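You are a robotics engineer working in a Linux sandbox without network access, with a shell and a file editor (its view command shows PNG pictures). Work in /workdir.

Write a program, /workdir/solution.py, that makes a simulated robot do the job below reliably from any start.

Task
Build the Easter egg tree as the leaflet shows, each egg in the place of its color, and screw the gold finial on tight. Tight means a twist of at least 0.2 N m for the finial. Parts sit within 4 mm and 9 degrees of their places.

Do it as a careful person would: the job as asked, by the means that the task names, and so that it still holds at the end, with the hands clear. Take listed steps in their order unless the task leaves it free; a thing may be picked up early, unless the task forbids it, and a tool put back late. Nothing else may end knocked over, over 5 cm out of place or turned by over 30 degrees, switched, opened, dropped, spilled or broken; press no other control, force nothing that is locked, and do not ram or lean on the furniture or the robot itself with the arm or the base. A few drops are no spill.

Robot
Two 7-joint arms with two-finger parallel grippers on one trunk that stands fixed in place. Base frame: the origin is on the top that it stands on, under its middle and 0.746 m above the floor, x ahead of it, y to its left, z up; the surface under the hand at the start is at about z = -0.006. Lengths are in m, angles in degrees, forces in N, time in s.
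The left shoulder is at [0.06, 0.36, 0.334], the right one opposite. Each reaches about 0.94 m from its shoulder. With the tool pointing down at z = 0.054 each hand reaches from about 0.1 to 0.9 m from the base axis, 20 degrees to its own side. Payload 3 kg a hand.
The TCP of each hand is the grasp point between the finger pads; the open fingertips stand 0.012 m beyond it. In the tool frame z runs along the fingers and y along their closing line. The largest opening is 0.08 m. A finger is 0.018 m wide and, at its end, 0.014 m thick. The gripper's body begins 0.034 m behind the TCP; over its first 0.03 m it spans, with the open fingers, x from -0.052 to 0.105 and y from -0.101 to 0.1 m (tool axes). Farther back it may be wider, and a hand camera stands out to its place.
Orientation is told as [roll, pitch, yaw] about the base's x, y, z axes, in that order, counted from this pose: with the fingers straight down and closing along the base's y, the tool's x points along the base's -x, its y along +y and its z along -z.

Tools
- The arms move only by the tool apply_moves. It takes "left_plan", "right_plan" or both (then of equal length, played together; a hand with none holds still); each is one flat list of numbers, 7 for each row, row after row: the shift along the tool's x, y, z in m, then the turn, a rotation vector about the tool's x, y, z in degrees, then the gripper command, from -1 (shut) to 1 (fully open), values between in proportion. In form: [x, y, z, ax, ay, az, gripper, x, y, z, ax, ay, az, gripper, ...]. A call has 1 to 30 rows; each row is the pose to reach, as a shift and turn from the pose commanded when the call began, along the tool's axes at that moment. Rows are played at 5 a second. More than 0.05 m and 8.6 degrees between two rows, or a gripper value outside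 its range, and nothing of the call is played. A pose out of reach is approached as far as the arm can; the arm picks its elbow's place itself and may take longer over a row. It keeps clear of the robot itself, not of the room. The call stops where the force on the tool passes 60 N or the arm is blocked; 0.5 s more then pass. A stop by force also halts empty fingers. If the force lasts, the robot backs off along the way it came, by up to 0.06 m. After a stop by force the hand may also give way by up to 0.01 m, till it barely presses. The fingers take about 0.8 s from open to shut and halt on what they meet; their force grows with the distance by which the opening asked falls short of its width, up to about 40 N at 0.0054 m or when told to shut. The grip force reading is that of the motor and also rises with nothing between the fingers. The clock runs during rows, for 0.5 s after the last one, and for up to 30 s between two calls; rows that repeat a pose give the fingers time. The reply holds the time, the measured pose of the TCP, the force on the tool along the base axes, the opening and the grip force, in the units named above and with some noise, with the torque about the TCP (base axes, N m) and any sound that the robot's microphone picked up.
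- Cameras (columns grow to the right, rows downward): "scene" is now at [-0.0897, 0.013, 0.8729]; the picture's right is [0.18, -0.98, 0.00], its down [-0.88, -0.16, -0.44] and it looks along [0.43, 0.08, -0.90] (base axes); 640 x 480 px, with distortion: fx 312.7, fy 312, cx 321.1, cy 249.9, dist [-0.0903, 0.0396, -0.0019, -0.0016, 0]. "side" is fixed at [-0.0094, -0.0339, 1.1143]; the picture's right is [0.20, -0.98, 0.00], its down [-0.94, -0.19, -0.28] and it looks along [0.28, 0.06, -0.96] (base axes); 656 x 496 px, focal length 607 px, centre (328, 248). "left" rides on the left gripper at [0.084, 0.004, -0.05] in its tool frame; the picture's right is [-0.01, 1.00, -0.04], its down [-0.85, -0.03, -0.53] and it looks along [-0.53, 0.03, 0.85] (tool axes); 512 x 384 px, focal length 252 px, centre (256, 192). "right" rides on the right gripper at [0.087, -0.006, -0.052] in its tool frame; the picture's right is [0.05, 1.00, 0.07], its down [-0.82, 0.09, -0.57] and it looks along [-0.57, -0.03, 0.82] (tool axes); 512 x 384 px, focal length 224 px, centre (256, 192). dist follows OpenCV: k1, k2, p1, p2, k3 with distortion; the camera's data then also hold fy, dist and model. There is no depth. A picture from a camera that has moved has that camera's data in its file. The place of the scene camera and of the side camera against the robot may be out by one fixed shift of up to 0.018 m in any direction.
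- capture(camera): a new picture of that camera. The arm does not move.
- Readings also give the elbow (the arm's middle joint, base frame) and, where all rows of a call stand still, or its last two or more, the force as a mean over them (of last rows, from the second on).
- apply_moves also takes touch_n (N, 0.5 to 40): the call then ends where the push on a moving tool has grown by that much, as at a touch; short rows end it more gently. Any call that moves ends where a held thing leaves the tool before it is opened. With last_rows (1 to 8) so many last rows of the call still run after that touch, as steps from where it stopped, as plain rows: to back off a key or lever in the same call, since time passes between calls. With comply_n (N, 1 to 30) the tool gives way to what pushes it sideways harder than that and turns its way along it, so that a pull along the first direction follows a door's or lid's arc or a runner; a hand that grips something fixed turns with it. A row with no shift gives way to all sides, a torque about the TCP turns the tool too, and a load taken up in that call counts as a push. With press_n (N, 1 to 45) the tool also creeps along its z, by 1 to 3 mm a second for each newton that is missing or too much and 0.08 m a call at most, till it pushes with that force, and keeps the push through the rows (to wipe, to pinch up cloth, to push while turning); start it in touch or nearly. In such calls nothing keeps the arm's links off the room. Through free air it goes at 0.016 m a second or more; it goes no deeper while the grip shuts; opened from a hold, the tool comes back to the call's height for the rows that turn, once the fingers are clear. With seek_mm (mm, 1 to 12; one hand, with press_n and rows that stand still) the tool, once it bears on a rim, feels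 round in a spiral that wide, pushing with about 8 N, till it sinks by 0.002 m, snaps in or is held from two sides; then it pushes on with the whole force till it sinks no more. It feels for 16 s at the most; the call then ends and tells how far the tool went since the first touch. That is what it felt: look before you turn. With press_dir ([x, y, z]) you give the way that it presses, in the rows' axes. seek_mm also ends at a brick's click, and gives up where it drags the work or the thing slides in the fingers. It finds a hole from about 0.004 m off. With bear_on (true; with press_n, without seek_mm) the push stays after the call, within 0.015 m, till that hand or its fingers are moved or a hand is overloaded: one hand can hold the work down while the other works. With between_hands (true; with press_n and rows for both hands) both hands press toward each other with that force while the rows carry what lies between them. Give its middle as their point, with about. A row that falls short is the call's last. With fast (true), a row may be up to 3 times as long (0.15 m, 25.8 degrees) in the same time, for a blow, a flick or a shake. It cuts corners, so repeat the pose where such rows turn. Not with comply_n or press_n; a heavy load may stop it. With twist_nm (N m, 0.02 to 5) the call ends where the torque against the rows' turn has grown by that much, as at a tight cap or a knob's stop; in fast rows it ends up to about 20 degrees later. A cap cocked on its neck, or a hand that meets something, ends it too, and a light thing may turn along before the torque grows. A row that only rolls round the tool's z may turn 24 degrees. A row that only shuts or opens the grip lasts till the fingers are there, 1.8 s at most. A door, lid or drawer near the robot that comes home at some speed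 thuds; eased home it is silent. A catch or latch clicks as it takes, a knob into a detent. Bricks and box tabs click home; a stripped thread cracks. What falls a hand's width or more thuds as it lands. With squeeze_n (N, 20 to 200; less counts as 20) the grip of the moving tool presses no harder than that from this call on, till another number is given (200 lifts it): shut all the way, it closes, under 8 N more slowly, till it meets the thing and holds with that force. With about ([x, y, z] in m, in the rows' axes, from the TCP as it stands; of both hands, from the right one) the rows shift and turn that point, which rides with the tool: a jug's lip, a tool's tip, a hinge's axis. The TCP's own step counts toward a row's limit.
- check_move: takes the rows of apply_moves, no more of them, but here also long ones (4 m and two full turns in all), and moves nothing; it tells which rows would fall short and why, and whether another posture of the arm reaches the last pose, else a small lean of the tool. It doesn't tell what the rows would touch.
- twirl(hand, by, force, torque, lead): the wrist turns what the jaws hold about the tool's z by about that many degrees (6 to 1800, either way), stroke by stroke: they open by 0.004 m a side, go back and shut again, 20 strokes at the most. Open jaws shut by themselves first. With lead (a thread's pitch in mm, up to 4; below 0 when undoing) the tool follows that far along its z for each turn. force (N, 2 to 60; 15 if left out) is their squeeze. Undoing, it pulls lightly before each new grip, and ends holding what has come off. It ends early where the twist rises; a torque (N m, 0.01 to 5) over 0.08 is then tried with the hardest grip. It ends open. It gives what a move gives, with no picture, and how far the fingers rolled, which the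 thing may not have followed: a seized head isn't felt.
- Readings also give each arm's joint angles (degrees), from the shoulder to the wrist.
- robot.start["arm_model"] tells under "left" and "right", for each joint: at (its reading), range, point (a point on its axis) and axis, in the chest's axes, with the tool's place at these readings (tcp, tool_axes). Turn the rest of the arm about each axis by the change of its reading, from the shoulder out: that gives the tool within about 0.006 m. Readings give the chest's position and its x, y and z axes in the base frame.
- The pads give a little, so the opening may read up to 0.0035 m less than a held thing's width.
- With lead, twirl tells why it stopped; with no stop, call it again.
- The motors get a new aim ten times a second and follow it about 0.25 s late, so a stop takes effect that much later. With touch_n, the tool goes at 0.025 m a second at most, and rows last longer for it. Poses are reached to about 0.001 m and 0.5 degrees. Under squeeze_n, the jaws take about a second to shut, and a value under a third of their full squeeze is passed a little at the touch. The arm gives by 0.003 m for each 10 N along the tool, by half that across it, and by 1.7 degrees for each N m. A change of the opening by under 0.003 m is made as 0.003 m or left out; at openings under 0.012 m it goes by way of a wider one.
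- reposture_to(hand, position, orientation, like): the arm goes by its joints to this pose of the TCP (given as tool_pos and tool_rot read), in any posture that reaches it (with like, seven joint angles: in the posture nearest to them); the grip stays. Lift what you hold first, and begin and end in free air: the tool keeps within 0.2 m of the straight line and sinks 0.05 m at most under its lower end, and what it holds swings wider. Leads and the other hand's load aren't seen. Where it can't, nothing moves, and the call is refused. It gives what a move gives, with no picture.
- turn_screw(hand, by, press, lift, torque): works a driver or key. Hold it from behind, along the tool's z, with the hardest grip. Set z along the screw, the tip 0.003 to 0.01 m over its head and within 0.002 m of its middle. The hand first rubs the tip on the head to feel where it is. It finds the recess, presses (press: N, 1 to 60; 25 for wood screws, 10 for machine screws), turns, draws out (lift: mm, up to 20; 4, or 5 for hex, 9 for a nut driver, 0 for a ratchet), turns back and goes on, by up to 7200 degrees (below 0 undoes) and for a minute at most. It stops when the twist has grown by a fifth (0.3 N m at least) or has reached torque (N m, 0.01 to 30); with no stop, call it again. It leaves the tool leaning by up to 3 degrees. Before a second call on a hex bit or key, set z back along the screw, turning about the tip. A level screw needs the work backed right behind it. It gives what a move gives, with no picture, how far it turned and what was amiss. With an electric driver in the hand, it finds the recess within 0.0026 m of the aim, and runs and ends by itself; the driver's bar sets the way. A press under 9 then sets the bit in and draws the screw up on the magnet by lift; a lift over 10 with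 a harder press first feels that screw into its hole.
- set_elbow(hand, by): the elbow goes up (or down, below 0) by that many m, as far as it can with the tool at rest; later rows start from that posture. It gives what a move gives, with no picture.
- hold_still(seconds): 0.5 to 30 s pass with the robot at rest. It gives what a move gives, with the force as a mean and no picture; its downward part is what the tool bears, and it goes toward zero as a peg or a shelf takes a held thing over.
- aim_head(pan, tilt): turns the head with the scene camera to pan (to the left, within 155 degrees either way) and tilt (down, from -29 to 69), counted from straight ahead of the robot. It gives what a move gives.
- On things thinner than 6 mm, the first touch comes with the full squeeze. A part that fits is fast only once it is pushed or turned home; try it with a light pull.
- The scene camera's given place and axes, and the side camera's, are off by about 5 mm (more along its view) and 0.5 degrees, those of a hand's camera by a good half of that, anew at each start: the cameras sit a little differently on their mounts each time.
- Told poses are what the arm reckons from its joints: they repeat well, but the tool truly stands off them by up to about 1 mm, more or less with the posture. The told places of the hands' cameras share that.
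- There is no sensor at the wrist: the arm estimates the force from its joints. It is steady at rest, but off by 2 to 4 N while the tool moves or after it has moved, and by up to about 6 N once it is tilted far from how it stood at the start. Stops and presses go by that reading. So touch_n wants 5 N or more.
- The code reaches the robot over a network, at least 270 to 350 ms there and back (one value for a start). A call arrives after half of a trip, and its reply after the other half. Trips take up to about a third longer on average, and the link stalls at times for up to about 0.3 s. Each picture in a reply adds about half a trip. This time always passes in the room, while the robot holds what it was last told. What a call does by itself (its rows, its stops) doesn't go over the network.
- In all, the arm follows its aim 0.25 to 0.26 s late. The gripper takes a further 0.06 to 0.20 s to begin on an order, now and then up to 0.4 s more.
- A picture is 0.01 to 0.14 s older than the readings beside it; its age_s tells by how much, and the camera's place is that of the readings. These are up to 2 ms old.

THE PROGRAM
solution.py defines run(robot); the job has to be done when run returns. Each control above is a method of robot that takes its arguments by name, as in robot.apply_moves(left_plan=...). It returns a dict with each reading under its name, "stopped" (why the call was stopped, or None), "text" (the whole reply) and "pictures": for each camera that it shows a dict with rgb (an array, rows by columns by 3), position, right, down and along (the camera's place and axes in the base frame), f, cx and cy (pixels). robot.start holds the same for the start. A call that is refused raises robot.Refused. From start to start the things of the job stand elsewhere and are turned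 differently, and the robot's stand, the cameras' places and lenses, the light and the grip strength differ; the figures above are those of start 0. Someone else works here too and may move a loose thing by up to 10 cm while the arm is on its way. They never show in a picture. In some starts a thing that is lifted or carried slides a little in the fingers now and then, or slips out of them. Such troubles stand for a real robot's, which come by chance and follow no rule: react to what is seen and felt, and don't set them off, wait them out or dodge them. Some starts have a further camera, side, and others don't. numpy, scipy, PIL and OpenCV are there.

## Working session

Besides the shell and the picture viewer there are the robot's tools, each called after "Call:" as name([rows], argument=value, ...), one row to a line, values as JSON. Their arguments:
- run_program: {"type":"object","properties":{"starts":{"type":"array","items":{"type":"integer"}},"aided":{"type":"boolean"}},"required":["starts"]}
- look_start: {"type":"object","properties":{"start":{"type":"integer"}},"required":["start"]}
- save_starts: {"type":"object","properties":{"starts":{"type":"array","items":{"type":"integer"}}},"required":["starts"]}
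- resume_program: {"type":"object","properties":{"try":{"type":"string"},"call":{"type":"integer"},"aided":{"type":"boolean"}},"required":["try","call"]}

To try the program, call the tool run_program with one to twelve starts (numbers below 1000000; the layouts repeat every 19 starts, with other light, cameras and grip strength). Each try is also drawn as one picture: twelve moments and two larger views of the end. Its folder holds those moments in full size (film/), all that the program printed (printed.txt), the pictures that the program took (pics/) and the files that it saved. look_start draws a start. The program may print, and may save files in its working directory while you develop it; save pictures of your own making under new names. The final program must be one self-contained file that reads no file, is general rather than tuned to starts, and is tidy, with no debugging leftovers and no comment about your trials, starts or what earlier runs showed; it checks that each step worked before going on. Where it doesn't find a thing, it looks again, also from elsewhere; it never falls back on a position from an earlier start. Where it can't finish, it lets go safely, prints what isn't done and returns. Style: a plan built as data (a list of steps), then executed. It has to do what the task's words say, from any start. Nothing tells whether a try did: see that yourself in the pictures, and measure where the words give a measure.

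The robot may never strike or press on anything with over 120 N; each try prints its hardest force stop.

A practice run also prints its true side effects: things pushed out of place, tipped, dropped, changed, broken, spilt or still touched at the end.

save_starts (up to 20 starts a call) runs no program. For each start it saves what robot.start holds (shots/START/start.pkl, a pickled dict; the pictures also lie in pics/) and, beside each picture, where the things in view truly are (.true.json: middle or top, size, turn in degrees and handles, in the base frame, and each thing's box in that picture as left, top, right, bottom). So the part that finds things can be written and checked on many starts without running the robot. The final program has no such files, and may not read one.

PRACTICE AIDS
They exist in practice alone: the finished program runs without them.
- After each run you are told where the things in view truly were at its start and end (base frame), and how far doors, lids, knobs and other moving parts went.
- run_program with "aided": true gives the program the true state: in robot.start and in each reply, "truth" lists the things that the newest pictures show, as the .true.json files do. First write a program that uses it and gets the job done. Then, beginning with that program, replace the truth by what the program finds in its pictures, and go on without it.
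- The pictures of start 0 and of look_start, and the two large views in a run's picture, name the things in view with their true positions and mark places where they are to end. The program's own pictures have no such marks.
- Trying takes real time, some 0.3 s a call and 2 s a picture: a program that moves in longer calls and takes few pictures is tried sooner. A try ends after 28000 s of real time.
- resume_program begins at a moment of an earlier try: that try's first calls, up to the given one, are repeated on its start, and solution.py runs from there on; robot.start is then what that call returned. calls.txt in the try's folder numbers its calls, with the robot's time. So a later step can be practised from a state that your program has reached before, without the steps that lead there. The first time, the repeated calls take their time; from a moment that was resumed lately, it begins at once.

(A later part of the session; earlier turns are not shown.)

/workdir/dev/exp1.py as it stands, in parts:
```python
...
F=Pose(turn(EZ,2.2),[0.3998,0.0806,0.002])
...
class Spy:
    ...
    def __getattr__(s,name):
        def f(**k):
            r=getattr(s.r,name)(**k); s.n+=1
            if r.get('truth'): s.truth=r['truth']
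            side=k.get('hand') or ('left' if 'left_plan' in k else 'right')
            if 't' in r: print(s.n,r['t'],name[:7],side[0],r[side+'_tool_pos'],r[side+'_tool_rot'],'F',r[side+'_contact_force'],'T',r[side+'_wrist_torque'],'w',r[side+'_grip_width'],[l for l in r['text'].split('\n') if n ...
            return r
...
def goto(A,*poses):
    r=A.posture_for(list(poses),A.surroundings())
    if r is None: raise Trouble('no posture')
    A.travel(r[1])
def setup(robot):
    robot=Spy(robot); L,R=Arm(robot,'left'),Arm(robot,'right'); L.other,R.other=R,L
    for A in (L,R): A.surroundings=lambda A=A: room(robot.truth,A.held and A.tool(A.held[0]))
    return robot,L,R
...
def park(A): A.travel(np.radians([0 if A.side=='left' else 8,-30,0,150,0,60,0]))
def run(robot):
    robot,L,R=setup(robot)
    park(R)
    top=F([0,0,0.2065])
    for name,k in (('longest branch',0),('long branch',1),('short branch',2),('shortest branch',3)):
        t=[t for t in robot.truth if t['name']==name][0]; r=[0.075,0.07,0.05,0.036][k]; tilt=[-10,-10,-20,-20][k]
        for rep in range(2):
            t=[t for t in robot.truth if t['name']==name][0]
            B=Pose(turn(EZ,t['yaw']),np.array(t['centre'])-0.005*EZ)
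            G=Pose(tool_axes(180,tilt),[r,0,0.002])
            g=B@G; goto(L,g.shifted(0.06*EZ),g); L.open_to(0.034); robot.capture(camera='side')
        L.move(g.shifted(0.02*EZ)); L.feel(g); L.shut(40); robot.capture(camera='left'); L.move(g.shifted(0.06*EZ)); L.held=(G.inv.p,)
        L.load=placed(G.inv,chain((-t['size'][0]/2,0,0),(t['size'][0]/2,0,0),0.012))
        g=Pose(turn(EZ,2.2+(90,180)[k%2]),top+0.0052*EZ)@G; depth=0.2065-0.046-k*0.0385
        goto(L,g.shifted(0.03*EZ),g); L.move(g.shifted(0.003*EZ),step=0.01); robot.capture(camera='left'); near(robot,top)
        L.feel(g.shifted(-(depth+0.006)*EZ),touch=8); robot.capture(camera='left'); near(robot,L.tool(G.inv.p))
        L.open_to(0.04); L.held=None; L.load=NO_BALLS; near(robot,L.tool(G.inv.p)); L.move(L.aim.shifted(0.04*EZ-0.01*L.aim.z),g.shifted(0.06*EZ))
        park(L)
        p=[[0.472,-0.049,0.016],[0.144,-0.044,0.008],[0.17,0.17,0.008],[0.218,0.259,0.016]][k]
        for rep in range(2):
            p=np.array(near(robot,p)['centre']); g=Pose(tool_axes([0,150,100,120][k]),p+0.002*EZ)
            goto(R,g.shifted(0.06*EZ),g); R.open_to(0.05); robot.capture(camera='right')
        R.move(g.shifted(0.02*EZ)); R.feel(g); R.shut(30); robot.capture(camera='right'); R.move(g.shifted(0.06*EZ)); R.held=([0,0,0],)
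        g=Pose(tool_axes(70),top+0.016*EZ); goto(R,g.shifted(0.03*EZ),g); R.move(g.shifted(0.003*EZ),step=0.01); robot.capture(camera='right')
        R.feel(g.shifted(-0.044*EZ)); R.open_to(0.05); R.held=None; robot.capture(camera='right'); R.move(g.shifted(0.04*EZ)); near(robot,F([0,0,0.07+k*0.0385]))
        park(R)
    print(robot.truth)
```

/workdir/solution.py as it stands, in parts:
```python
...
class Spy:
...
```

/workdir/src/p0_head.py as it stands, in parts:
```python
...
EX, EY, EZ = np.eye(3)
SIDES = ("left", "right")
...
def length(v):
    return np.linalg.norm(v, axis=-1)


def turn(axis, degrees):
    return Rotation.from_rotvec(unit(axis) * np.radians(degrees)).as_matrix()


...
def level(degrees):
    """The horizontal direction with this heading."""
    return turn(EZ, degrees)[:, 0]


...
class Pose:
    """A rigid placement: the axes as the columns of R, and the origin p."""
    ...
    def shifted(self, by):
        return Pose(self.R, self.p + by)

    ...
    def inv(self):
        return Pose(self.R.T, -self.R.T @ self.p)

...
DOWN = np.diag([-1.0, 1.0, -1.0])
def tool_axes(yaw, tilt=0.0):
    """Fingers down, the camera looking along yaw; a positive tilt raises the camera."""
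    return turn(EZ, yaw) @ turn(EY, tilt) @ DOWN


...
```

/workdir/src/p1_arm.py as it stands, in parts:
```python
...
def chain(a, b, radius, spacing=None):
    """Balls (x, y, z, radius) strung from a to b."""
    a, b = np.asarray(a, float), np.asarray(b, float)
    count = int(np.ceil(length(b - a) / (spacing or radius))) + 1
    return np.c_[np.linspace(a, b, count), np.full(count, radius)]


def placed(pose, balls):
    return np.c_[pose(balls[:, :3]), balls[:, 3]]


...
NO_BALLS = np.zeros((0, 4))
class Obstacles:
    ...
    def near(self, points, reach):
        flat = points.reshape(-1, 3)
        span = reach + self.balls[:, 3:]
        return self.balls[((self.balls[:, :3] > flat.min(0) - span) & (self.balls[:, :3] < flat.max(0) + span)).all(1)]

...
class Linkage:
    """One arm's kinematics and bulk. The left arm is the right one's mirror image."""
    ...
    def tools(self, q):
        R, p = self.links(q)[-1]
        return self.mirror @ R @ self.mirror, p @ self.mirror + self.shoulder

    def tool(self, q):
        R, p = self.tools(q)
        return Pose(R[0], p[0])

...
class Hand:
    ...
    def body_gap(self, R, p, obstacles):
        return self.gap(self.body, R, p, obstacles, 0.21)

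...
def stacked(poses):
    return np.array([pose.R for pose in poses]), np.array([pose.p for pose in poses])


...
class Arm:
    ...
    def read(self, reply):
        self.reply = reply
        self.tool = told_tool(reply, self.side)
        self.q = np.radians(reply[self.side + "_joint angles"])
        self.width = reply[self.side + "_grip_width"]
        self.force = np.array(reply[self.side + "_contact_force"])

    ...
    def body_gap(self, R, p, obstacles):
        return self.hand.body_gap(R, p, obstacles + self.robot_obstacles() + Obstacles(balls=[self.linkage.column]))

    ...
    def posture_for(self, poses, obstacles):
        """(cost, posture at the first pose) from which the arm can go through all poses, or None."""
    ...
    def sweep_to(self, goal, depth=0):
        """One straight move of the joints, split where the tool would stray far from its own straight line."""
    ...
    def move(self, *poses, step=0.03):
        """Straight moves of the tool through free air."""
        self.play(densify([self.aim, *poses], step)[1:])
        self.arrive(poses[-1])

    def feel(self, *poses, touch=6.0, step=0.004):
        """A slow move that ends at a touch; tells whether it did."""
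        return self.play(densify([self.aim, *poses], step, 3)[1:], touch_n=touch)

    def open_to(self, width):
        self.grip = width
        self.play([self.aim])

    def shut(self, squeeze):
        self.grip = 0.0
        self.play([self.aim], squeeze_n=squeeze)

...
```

```bash
cd /workdir; python3 - <<'EOF'
s=open('dev/exp1.py').read()
s=s[:s.index('def run(robot)')].replace("            r=getattr(s.r,name)(**k); s.n+=1\n","            s.n+=1\n            try: r=getattr(s.r,name)(**k)\n            except s.Refused: print('REFUSED',{a:(np.round(b,3).tolist() if not isinstance(b,str) else b) for a,b in k.items()}); raise\n").replace("'w',r[side+'_grip_width'],","'w',r[side+'_grip_width'],np.round(r[side+'_joint angles']).astype(int) if name[0]=='r' else '',")
open('dev/explib.py','w').write(s)
EOF
cat > dev/exp2.py <<'EOF'
def run(robot):
    robot,L,R=setup(robot); L.grip=0; robot.capture(camera='side')
    top=F([0,0,0.2065]); k=2
    print(np.degrees(L.q))
    G=Pose(tool_axes(180,-20),[0.05,0,0.008]); L.held=(G.inv.p,)
    g=Pose(turn(EZ,92.2),top+0.0052*EZ)@G; depth=0.2065-0.048-k*0.0385
    try: goto(L,g.shifted(0.03*EZ),g)
    except Trouble as e:
        print(e); L.move(L.aim.shifted([0.1,0,0.05]),L.aim.shifted([0.12,0,0.2])); goto(L,g.shifted(0.03*EZ),g)
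    L.move(g.shifted(0.003*EZ),step=0.01); L.feel(g.shifted(-(depth+0.003)*EZ),touch=8); L.open_to(0.04); L.held=None; L.move(L.aim.shifted(-0.06*L.aim.z)); park(L)
    for k in (2,3):
        p=[[0.472,-0.049,0.016],[0.144,-0.044,0.008],[0.17,0.17,0.008],[0.218,0.259,0.016]][k]
        for rep in range(2):
            p=np.array(near(robot,p)['centre']); g=Pose(tool_axes([0,150,100,120][k]),p+0.002*EZ)
            goto(R,g.shifted(0.06*EZ),g); R.open_to(0.05); robot.capture(camera='right')
        R.move(g.shifted(0.02*EZ)); R.feel(g); R.shut(30); robot.capture(camera='right'); R.move(g.shifted(0.06*EZ)); R.held=([0,0,0],)
        g=Pose(tool_axes(70),top+0.016*EZ); goto(R,g.shifted(0.03*EZ),g); R.move(g.shifted(0.003*EZ),step=0.01); robot.capture(camera='right')
        R.feel(g.shifted(-0.044*EZ)); R.open_to(0.05); R.held=None; robot.capture(camera='right'); R.move(g.shifted(0.04*EZ)); near(robot,F([0,0,0.07+k*0.0385]))
        if k==3: break
        for rep in range(2):
            t=[t for t in robot.truth if t['name']=='shortest branch'][0]
            B=Pose(turn(EZ,t['yaw']+180),np.array(t['centre'])-0.005*EZ); G=Pose(tool_axes(180,-20),[0.026,0,0.004])
            g=B@G; goto(R,g.shifted(0.06*EZ),g); R.open_to(0.04); robot.capture(camera='right')
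        R.move(g.shifted(0.02*EZ)); R.feel(g); G=B.inv@R.tool; R.shut(40); robot.capture(camera='right'); R.move(g.shifted(0.06*EZ)); R.held=(G.inv.p,)
        R.load=placed(G.inv,chain((-0.07,0,0),(0.07,0,0),0.012))
        g=Pose(turn(EZ,182.2),top+0.0052*EZ)@G; depth=0.2065-0.048-3*0.0385
        goto(R,g.shifted(0.03*EZ),g); R.move(g.shifted(0.003*EZ),step=0.01); robot.capture(camera='right'); R.feel(g.shifted(-(depth+0.003)*EZ),touch=8); R.open_to(0.04); R.held=None; R.load=NO_BALLS; R.move(R.aim.shifted(-0.06*R.aim.z))
    park(R); robot.capture(camera='side')
    c=np.array([0.228,-0.053,0.017]); ax=level(53)
    g=Pose(tool_axes(53+180,-28),c+0.002*ax+0.0015*EZ); goto(R,g.shifted(0.06*EZ),g); R.open_to(0.045); robot.capture(camera='right'); near(robot,c)
    R.move(g.shifted(0.02*EZ)); R.feel(g); R.shut(30); robot.capture(camera='right'); R.move(g.shifted(0.06*EZ)); R.held=([0,0,0],); robot.capture(camera='right'); near(robot,R.tool.p)
    spot=np.array([0.29,-0.16,0.002+0.026]); best=[]
    for yaw in range(0,360,15):
        g=Pose(tool_axes(yaw,60),spot); ob=R.surroundings(); Rr,pp=stacked([g]); r=R.posture_for([g.shifted(0.06*EZ),g],ob)
        if r and R.body_gap(Rr,pp,ob)[0]>0: best.append((r[0],yaw))
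    print(best); g=Pose(tool_axes(min(best)[1],60),spot); goto(R,g.shifted(0.06*EZ),g); R.move(g.shifted(0.01*EZ)); robot.capture(camera='right'); R.feel(g.shifted(-0.005*EZ),step=0.002); robot.capture(camera='right'); near(robot,spot)
    R.open_to(0.05); robot.capture(camera='right'); R.held=None; R.move(R.aim.shifted(0.06*EZ)); robot.capture(camera='side'); t=near(robot,spot)
    c=np.array(t['centre']) if t['name']=='finial' else spot
    g=Pose(tool_axes(40),[c[0],c[1],0.002+0.02]); goto(R,g.shifted(0.06*EZ),g); robot.capture(camera='right'); R.move(g.shifted(0.03*EZ)); R.feel(g); robot.capture(camera='right'); R.shut(30); R.move(g.shifted(0.06*EZ)); R.held=([0,0,0],)
    g=Pose(tool_axes(90),top+0.02*EZ); goto(R,g.shifted(0.03*EZ),g); R.move(g.shifted(0.003*EZ),step=0.01); robot.capture(camera='right'); R.feel(g.shifted(-0.012*EZ),step=0.001); robot.capture(camera='right')
    for i in range(3):
        R.read(robot.twirl(hand='right',by=720,force=20,torque=0.3,lead=1.25)); robot.capture(camera='right'); near(robot,top+0.02*EZ)
        print({k:v for k,v in R.reply.items() if not k.startswith(('left','right_','chest','head','t'))})
EOF
cat src/p0_head.py src/p1_arm.py dev/explib.py dev/exp2.py > solution.py
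```

```text
(no output)
```

Call:
resume_program(try="runs/006_start0", call=97, aided=true)

```text
start 0: the program crashed; ended at 157 s after 0 calls; force stops 0; side effects: et branch2 is still touched; picture: runs/007_start0/film.png
truly, at the start (base frame, m): longest branch middle [0.361, 0.333, 0.024], turned 86.0 degrees; spacer bead middle [0.472, -0.049, 0.016], turned -168.0 degrees; pink peg egg middle [0.499, 0.13, 0.024], turned 79.0 degrees; blue peg egg middle [0.437, -0.224, 0.024], turned -119.0 degrees; long branch middle [0.488, 0.333, 0.024], turned 80.0 degrees; spacer bead middle [0.218, 0.259, 0.016], turned -115.0 degrees; yellow peg egg middle [0.269, 0.018, 0.024], turned 102.0 degrees; green peg egg middle [0.446, -0.298, 0.024], turned 145.0 degrees; short branch middle [0.275, 0.324, 0.024], turned 80.0 degrees; spacer bead middle [0.17, 0.17, 0.008], turned 75.0 degrees; blue peg egg middle [0.36, -0.131, 0.024], turned -44.0 degrees; pink peg egg middle [0.572, -0.314, 0.009], turned 101.0 degrees; shortest branch middle [0.421, 0.334, 0.024], turned 102.0 degrees; spacer bead middle [0.144, -0.044, 0.008], turned 6.0 degrees; green peg egg middle [0.522, -0.203, 0.024], turned -56.0 degrees; yellow peg egg middle [0.348, -0.3, 0.024], turned -141.0 degrees
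truly, at the end (base frame, m): longest branch middle [0.4, 0.081, 0.06], turned 92.0 degrees; spacer bead middle [0.4, 0.081, 0.074], turned -98.0 degrees; pink peg egg middle [0.499, 0.13, 0.024], turned 79.0 degrees; blue peg egg middle [0.437, -0.224, 0.024], turned -119.0 degrees; long branch middle [0.4, 0.08, 0.098], turned -178.0 degrees; spacer bead middle [0.218, 0.259, 0.016], turned -115.0 degrees; yellow peg egg middle [0.269, 0.018, 0.024], turned 102.0 degrees; green peg egg middle [0.446, -0.298, 0.024], turned 145.0 degrees; short branch middle [0.275, 0.324, 0.078], turned 80.0 degrees; spacer bead middle [0.17, 0.17, 0.008], turned 75.0 degrees; blue peg egg middle [0.36, -0.131, 0.024], turned -44.0 degrees; pink peg egg middle [0.572, -0.314, 0.009], turned 101.0 degrees; shortest branch middle [0.421, 0.334, 0.024], turned 102.0 degrees; spacer bead middle [0.4, 0.081, 0.112], turned -74.0 degrees; green peg egg middle [0.522, -0.203, 0.024], turned -56.0 degrees; yellow peg egg middle [0.348, -0.3, 0.024], turned -141.0 degrees
Traceback (most recent call last):
  File "solution.py", line 632, in run
    robot,L,R=setup(robot); L.grip=0; robot.capture(camera='side')
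              ~~~~~^^^^^^^
  File "solution.py", line 625, in setup
    robot=Spy(robot); L,R=Arm(robot,'left'),Arm(robot,'right'); L.other,R.other=R,L
                          ~~~^^^^^^^^^^^^^^
  File "solution.py", line 375, in __init__
    self.told_mount = told_tool(robot.start, side).inv @ told_camera(robot.start["pictures"][side])
                                                                     ~~~~~~~~~~~~~~~~~~~~~~~^^^^^^
KeyError: 'left'
```

```bash
cd /workdir; python3 - <<'EOF'
s=open('dev/explib.py').read()
s=s.replace("    robot=Spy(robot); L,R","    robot=Spy(robot)\n    for c in SIDES:\n        if c not in robot.start['pictures']: robot.start['pictures'].update(robot.capture(camera=c)['pictures'])\n    L,R")
open('dev/explib.py','w').write(s)
EOF
cat src/p0_head.py src/p1_arm.py dev/explib.py dev/exp2.py > solution.py
```

```text
(no output)
```

Call:
resume_program(try="runs/006_start0", call=97, aided=true)

```text
start 0: the program crashed; ended at 161 s after 5 calls; force stops 0; side effects: et branch2 is still touched; picture: runs/008_start0/film.png
truly, at the start (base frame, m): longest branch middle [0.361, 0.333, 0.024], turned 86.0 degrees; spacer bead middle [0.472, -0.049, 0.016], turned -168.0 degrees; pink peg egg middle [0.499, 0.13, 0.024], turned 79.0 degrees; blue peg egg middle [0.437, -0.224, 0.024], turned -119.0 degrees; long branch middle [0.488, 0.333, 0.024], turned 80.0 degrees; spacer bead middle [0.218, 0.259, 0.016], turned -115.0 degrees; yellow peg egg middle [0.269, 0.018, 0.024], turned 102.0 degrees; green peg egg middle [0.446, -0.298, 0.024], turned 145.0 degrees; short branch middle [0.275, 0.324, 0.024], turned 80.0 degrees; spacer bead middle [0.17, 0.17, 0.008], turned 75.0 degrees; blue peg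 egg middle [0.36, -0.131, 0.024], turned -44.0 degrees; pink peg egg middle [0.572, -0.314, 0.009], turned 101.0 degrees; shortest branch middle [0.421, 0.334, 0.024], turned 102.0 degrees; spacer bead middle [0.144, -0.044, 0.008], turned 6.0 degrees; green peg egg middle [0.522, -0.203, 0.024], turned -56.0 degrees; yellow peg egg middle [0.348, -0.3, 0.024], turned -141.0 degrees
truly, at the end (base frame, m): longest branch middle [0.4, 0.081, 0.06], turned 92.0 degrees; spacer bead middle [0.4, 0.081, 0.074], turned -98.0 degrees; pink peg egg middle [0.499, 0.13, 0.024], turned 79.0 degrees; blue peg egg middle [0.437, -0.224, 0.024], turned -119.0 degrees; long branch middle [0.4, 0.08, 0.098], turned -178.0 degrees; spacer bead middle [0.218, 0.259, 0.016], turned -115.0 degrees; yellow peg egg middle [0.269, 0.018, 0.024], turned 102.0 degrees; green peg egg middle [0.446, -0.298, 0.024], turned 145.0 degrees; short branch middle [0.341, 0.323, 0.108], turned 80.0 degrees; spacer bead middle [0.17, 0.17, 0.008], turned 75.0 degrees; blue peg egg middle [0.36, -0.131, 0.024], turned -44.0 degrees; pink peg egg middle [0.572, -0.314, 0.009], turned 101.0 degrees; shortest branch middle [0.421, 0.334, 0.024], turned 102.0 degrees; spacer bead middle [0.4, 0.081, 0.112], turned -74.0 degrees; green peg egg middle [0.522, -0.203, 0.024], turned -56.0 degrees; yellow peg egg middle [0.348, -0.3, 0.024], turned -141.0 degrees
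[ -31.1   16.9    1.8  153.3 -146.   -26.7   17.7]
REFUSED {'hand': 'left', 'position': [0.505, 0.294, 0.174], 'orientation': [24.797, 3.38, -88.726], 'like': [2.533, -2.375, -1.985, 155.396, -60.221, 4.503, -29.65]}
the left arm would not go: it found no way there; nothing moved
5 160.9 apply_m l [0.3503, 0.3727, 0.112] [0.3, -19.5, -100.3] F [-3.1, 1.2, 1.8] T [-0.15, -0.41, 0.25] w 0.017  ['left hand out of reach, approached as far as the arm can: row 3 (row 3: joint 5, 6 at its end (1 is at the shoulder); short by 0.011 m and 1.0 degrees)']
Traceback (most recent call last):
  File "solution.py", line 640, in run
    try: goto(L,g.shifted(0.03*EZ),g)
         ~~~~^^^^^^^^^^^^^^^^^^^^^^^^
  File "solution.py", line 623, in goto
    A.travel(r[1])
    ~~~~~~~~^^^^^^
  File "solution.py", line 517, in travel
    self.sweep_to(q)
    ~~~~~~~~~~~~~^^^
  File "solution.py", line 525, in sweep_to
    self.sweep_to(part, depth + 1)
    ~~~~~~~~~~~~~^^^^^^^^^^^^^^^^^
  File "solution.py", line 533, in sweep_to
    raise Trouble(f"the {self.side} arm would not go: {refusal}") from None
<run_path>.Trouble: the left arm would not go: it found no way there; nothing moved

During handling of the above exception, another exception occurred:

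Traceback (most recent call last):
  File "solution.py", line 642, in run
    print(e); L.move(L.aim.shifted([0.1,0,0.05]),L.aim.shifted([0.12,0,0.2])); goto(L,g.shifted(0.03*EZ),g)
              ~~~~~~^^^^^^^^^^^^^^^^^^^^^^^^^^^^^^^^^^^^^^^^^^^^^^^^^^^^^^^^^
  File "solution.py", line 561, in move
    self.arrive(poses[-1])
    ~~~~~~~~~~~^^^^^^^^^^^
  File "solution.py", line 539, in arrive
    raise Trouble(f"the {self.side} arm did not arrive: {self.reply['stopped'] or 'it fell short'}")
<run_path>.Trouble: the left arm did not arrive: it fell short
```

```bash
cd /workdir; cat > /tmp/t.py <<'EOF'
exec(open('/workdir/solution.py').read())
st=pickle.load(open('/workdir/shots/0/start.pkl','rb'))
K=Linkage(st,'left')
q=np.radians(np.linspace([-31.1,16.9,1.8,153.3,-146,-26.7,17.7],[2.533,-2.375,-1.985,155.396,-60.221,4.503,-29.65],9))
R,p=K.tools(q)
for r,x,l in zip(R,p,np.linspace(p[0],p[-1],9)): print(x.round(3),round(length(x-l),3),Rotation.from_matrix(r@DOWN).as_euler('xyz',degrees=True).round())
EOF
python3 /tmp/t.py
cat > dev/exp3.py <<'EOF'
def run(robot):
    robot,L,R=setup(robot); L.grip=0
    a=L.q.copy(); b=np.radians([2.533,-2.375,-1.985,155.396,-60.221,4.503,-29.65])
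    for s in (0.02,0.1,0.25,0.5,0.75,1):
        try: L.sweep_to(a+(b-a)*s)
        except Trouble as e: print(s,e)
    try: L.move(L.aim.shifted(0.03*EZ))
    except Trouble as e: print(e)
    a=L.q.copy()
    for s in (0.02,0.5,1):
        try: L.sweep_to(a+(b-a)*s)
        except Trouble as e: print(s,e)
EOF
cat src/p0_head.py src/p1_arm.py dev/explib.py dev/exp3.py > solution.py
```

```text
[0.284 0.374 0.081] 0.0 [   0.  -20. -100.]
[0.326 0.36  0.084] 0.017 [   6.  -16. -100.]
[0.365 0.348 0.091] 0.029 [  11.  -12. -100.]
[0.401 0.338 0.1  ] 0.038 [ 15.  -8. -99.]
[0.432 0.329 0.113] 0.041 [ 19.  -5. -97.]
[0.459 0.32  0.127] 0.039 [ 21.  -2. -95.]
[0.48  0.312 0.143] 0.031 [ 23.   1. -93.]
[0.496 0.303 0.159] 0.019 [ 25.   2. -91.]
[0.505 0.294 0.174] 0.0 [ 25.   3. -89.]
```

Call:
resume_program(try="runs/006_start0", call=97, aided=true)

```text
start 0: the program ran to its end; ended at 172 s after 12 calls; force stops 0; side effects: et branch2 is still touched; picture: runs/009_start0/film.png
truly, at the start (base frame, m): longest branch middle [0.361, 0.333, 0.024], turned 86.0 degrees; spacer bead middle [0.472, -0.049, 0.016], turned -168.0 degrees; pink peg egg middle [0.499, 0.13, 0.024], turned 79.0 degrees; blue peg egg middle [0.437, -0.224, 0.024], turned -119.0 degrees; long branch middle [0.488, 0.333, 0.024], turned 80.0 degrees; spacer bead middle [0.218, 0.259, 0.016], turned -115.0 degrees; yellow peg egg middle [0.269, 0.018, 0.024], turned 102.0 degrees; green peg egg middle [0.446, -0.298, 0.024], turned 145.0 degrees; short branch middle [0.275, 0.324, 0.024], turned 80.0 degrees; spacer bead middle [0.17, 0.17, 0.008], turned 75.0 degrees; blue peg egg middle [0.36, -0.131, 0.024], turned -44.0 degrees; pink peg egg middle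 [0.572, -0.314, 0.009], turned 101.0 degrees; shortest branch middle [0.421, 0.334, 0.024], turned 102.0 degrees; spacer bead middle [0.144, -0.044, 0.008], turned 6.0 degrees; green peg egg middle [0.522, -0.203, 0.024], turned -56.0 degrees; yellow peg egg middle [0.348, -0.3, 0.024], turned -141.0 degrees
truly, at the end (base frame, m): longest branch middle [0.402, 0.081, 0.06], turned 99.0 degrees; spacer bead middle [0.402, 0.081, 0.074], turned -90.0 degrees; pink peg egg middle [0.499, 0.13, 0.024], turned 79.0 degrees; blue peg egg middle [0.437, -0.224, 0.024], turned -119.0 degrees; long branch middle [0.402, 0.081, 0.098], turned -172.0 degrees; spacer bead middle [0.218, 0.259, 0.016], turned -115.0 degrees; yellow peg egg middle [0.269, 0.018, 0.024], turned 102.0 degrees; green peg egg middle [0.446, -0.298, 0.024], turned 145.0 degrees; short branch middle [0.514, 0.249, 0.154], turned 100.0 degrees; spacer bead middle [0.17, 0.17, 0.008], turned 75.0 degrees; blue peg egg middle [0.36, -0.131, 0.024], turned -44.0 degrees; pink peg egg middle [0.572, -0.314, 0.009], turned 101.0 degrees; shortest branch middle [0.421, 0.334, 0.024], turned 102.0 degrees; spacer bead middle [0.402, 0.08, 0.112], turned -68.0 degrees; green peg egg middle [0.522, -0.203, 0.024], turned -56.0 degrees; yellow peg egg middle [0.348, -0.3, 0.024], turned -141.0 degrees
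3 159.4 repostu l [0.2914, 0.372, 0.0815] [1.0, -19.2, -100.2] F [-2.2, 1.3, 1.7] T [-0.03, -0.18, 0.04] w 0.017 [ -31   17    2  153 -145  -26   17] 
4 160.6 repostu l [0.3177, 0.3626, 0.0832] [4.4, -16.5, -100.4] F [-1.4, -0.8, 1.8] T [0.03, -0.2, 0.07] w 0.017 [ -31   15    5  153 -140  -23   16] 
5 162.0 repostu l [0.3656, 0.3482, 0.0906] [10.6, -11.9, -100.0] F [-3.5, -1.1, 1.6] T [0.13, -0.5, -0.01] w 0.017 [ -21   12   -1  154 -124  -19    6] 
6 163.6 repostu l [0.4321, 0.3293, 0.1122] [18.4, -4.6, -97.5] F [-1.9, -0.7, 0.9] T [0.19, 0.11, -0.27] w 0.017 [ -14    8   -1  154 -103  -11   -6] 
7 165.2 repostu l [0.4805, 0.3119, 0.1435] [23.4, 0.6, -92.9] F [-3.3, -0.2, -0.6] T [0.05, -0.15, 0.04] w 0.017 [-12   2   4 155 -82  -3 -18] 
8 166.8 repostu l [0.5045, 0.2935, 0.1743] [24.7, 3.1, -88.7] F [-1.9, 1.5, 0.0] T [-0.16, -0.06, -0.21] w 0.017 [ -8  -2   8 156 -58   4 -31] 
9 167.8 apply_m l [0.5052, 0.2939, 0.2043] [24.6, 3.6, -88.7] F [-2.2, 1.7, 0.8] T [-0.15, -0.09, -0.15] w 0.017  
10 168.9 repostu l [0.5055, 0.2941, 0.2031] [24.6, 3.5, -88.7] F [-2.4, 0.8, 1.5] T [-0.06, 0.04, -0.05] w 0.017 [ -2  -8   6 158 -38   7 -48] 
11 170.2 repostu l [0.5066, 0.293, 0.1904] [24.6, 3.5, -88.7] F [-4.7, 1.7, 3.5] T [-0.22, -0.04, -0.18] w 0.017 [ -6  -6   8 157 -46   6 -42] 
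12 171.5 repostu l [0.5054, 0.294, 0.175] [24.6, 3.6, -88.7] F [-2.9, 2.5, 1.9] T [-0.24, -0.05, -0.03] w 0.017 [  0  -2   0 156 -59   5 -31]
```

```bash
cd /workdir && ls && cat src/p0_head.py && wc -l src/* dev/*.py
```

```text
dev
pics
runs
shots
solution.py
src
start0
view
"""Builds the Easter egg tree that the leaflet shows."""
import itertools
from dataclasses import dataclass, field

import cv2
import numpy as np
from scipy.optimize import least_squares, linear_sum_assignment
from scipy.sparse.csgraph import dijkstra
from scipy.spatial.transform import Rotation

MM = 0.001
EX, EY, EZ = np.eye(3)
SIDES = ("left", "right")


class Trouble(Exception):
    """A step did not work as it was meant to."""


# ---------------------------------------------------------------- geometry

def unit(v):
    v = np.asarray(v, float)
    return v / (np.linalg.norm(v, axis=-1, keepdims=True) + 1e-12)


def length(v):
    return np.linalg.norm(v, axis=-1)


def turn(axis, degrees):
    return Rotation.from_rotvec(unit(axis) * np.radians(degrees)).as_matrix()


def rotvec(matrix):
    return Rotation.from_matrix(matrix).as_rotvec()


def angle_between(a, b):
    return float(np.degrees(np.arccos(np.clip(unit(a) @ unit(b), -1, 1))))


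def swing(a, b):
    """The smallest rotation that takes direction a to direction b."""
    axis = np.cross(a, b)
    if length(axis) < 1e-9:
        axis = np.cross(a, EX if abs(unit(a)[0]) < 0.9 else EY)
    return turn(axis, angle_between(a, b))


def heading(v):
    return float(np.degrees(np.arctan2(v[1], v[0])))


def level(degrees):
    """The horizontal direction with this heading."""
    return turn(EZ, degrees)[:, 0]


def wrap(degrees, period=360.0):
    return (degrees + period / 2) % period - period / 2


class Pose:
    """A rigid placement: the axes as the columns of R, and the origin p."""

    def __init__(self, R=None, p=(0, 0, 0)):
        self.R = np.eye(3) if R is None else np.asarray(R, float)
        self.p = np.array(p, float)

    def __matmul__(self, other):
        return Pose(self.R @ other.R, self.R @ other.p + self.p)

    def __call__(self, points):
        return np.asarray(points, float) @ self.R.T + self.p

    def local(self, points):
        return (np.asarray(points, float) - self.p) @ self.R

    def shifted(self, by):
        return Pose(self.R, self.p + by)

    def nudged(self, six):
        """Shifted and turned along its own axes (m, then radians)."""
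        return self @ Pose(Rotation.from_rotvec(six[3:6]).as_matrix(), six[:3])

    def turned_about(self, point, rotation):
        return Pose(rotation @ self.R, point + rotation @ (self.p - point))

    def angle_to(self, other):
        return float(np.degrees(length(rotvec(self.R.T @ other.R))))

    def toward(self, other, share):
        step = self.inv @ other
        return self.nudged(np.r_[step.p, rotvec(step.R)] * share)

    @property
    def inv(self):
        return Pose(self.R.T, -self.R.T @ self.p)

    @property
    def x(self):
        return self.R[:, 0]

    @property
    def y(self):
        return self.R[:, 1]

    @property
    def z(self):
        return self.R[:, 2]


DOWN = np.diag([-1.0, 1.0, -1.0])


def tool_axes(yaw, tilt=0.0):
    """Fingers down, the camera looking along yaw; a positive tilt raises the camera."""
    return turn(EZ, yaw) @ turn(EY, tilt) @ DOWN


def told_tool(reply, side):
    angles = reply[side + "_tool_rot"]
    return Pose(Rotation.from_euler("xyz", angles, degrees=True).as_matrix() @ DOWN, reply[side + "_tool_pos"])


def told_camera(data):
    axes = np.stack([data["right"], data["down"], data["along"]], 1)
    return Pose(Rotation.from_matrix(axes).as_matrix(), data["position"])


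  131 src/p0_head.py
  462 src/p1_arm.py
   60 dev/base0.py
   51 dev/cal0.py
   62 dev/exp1.py
   43 dev/exp2.py
   12 dev/exp3.py
   40 dev/explib.py
   14 dev/mont.py
   27 dev/util.py
  902 total
```

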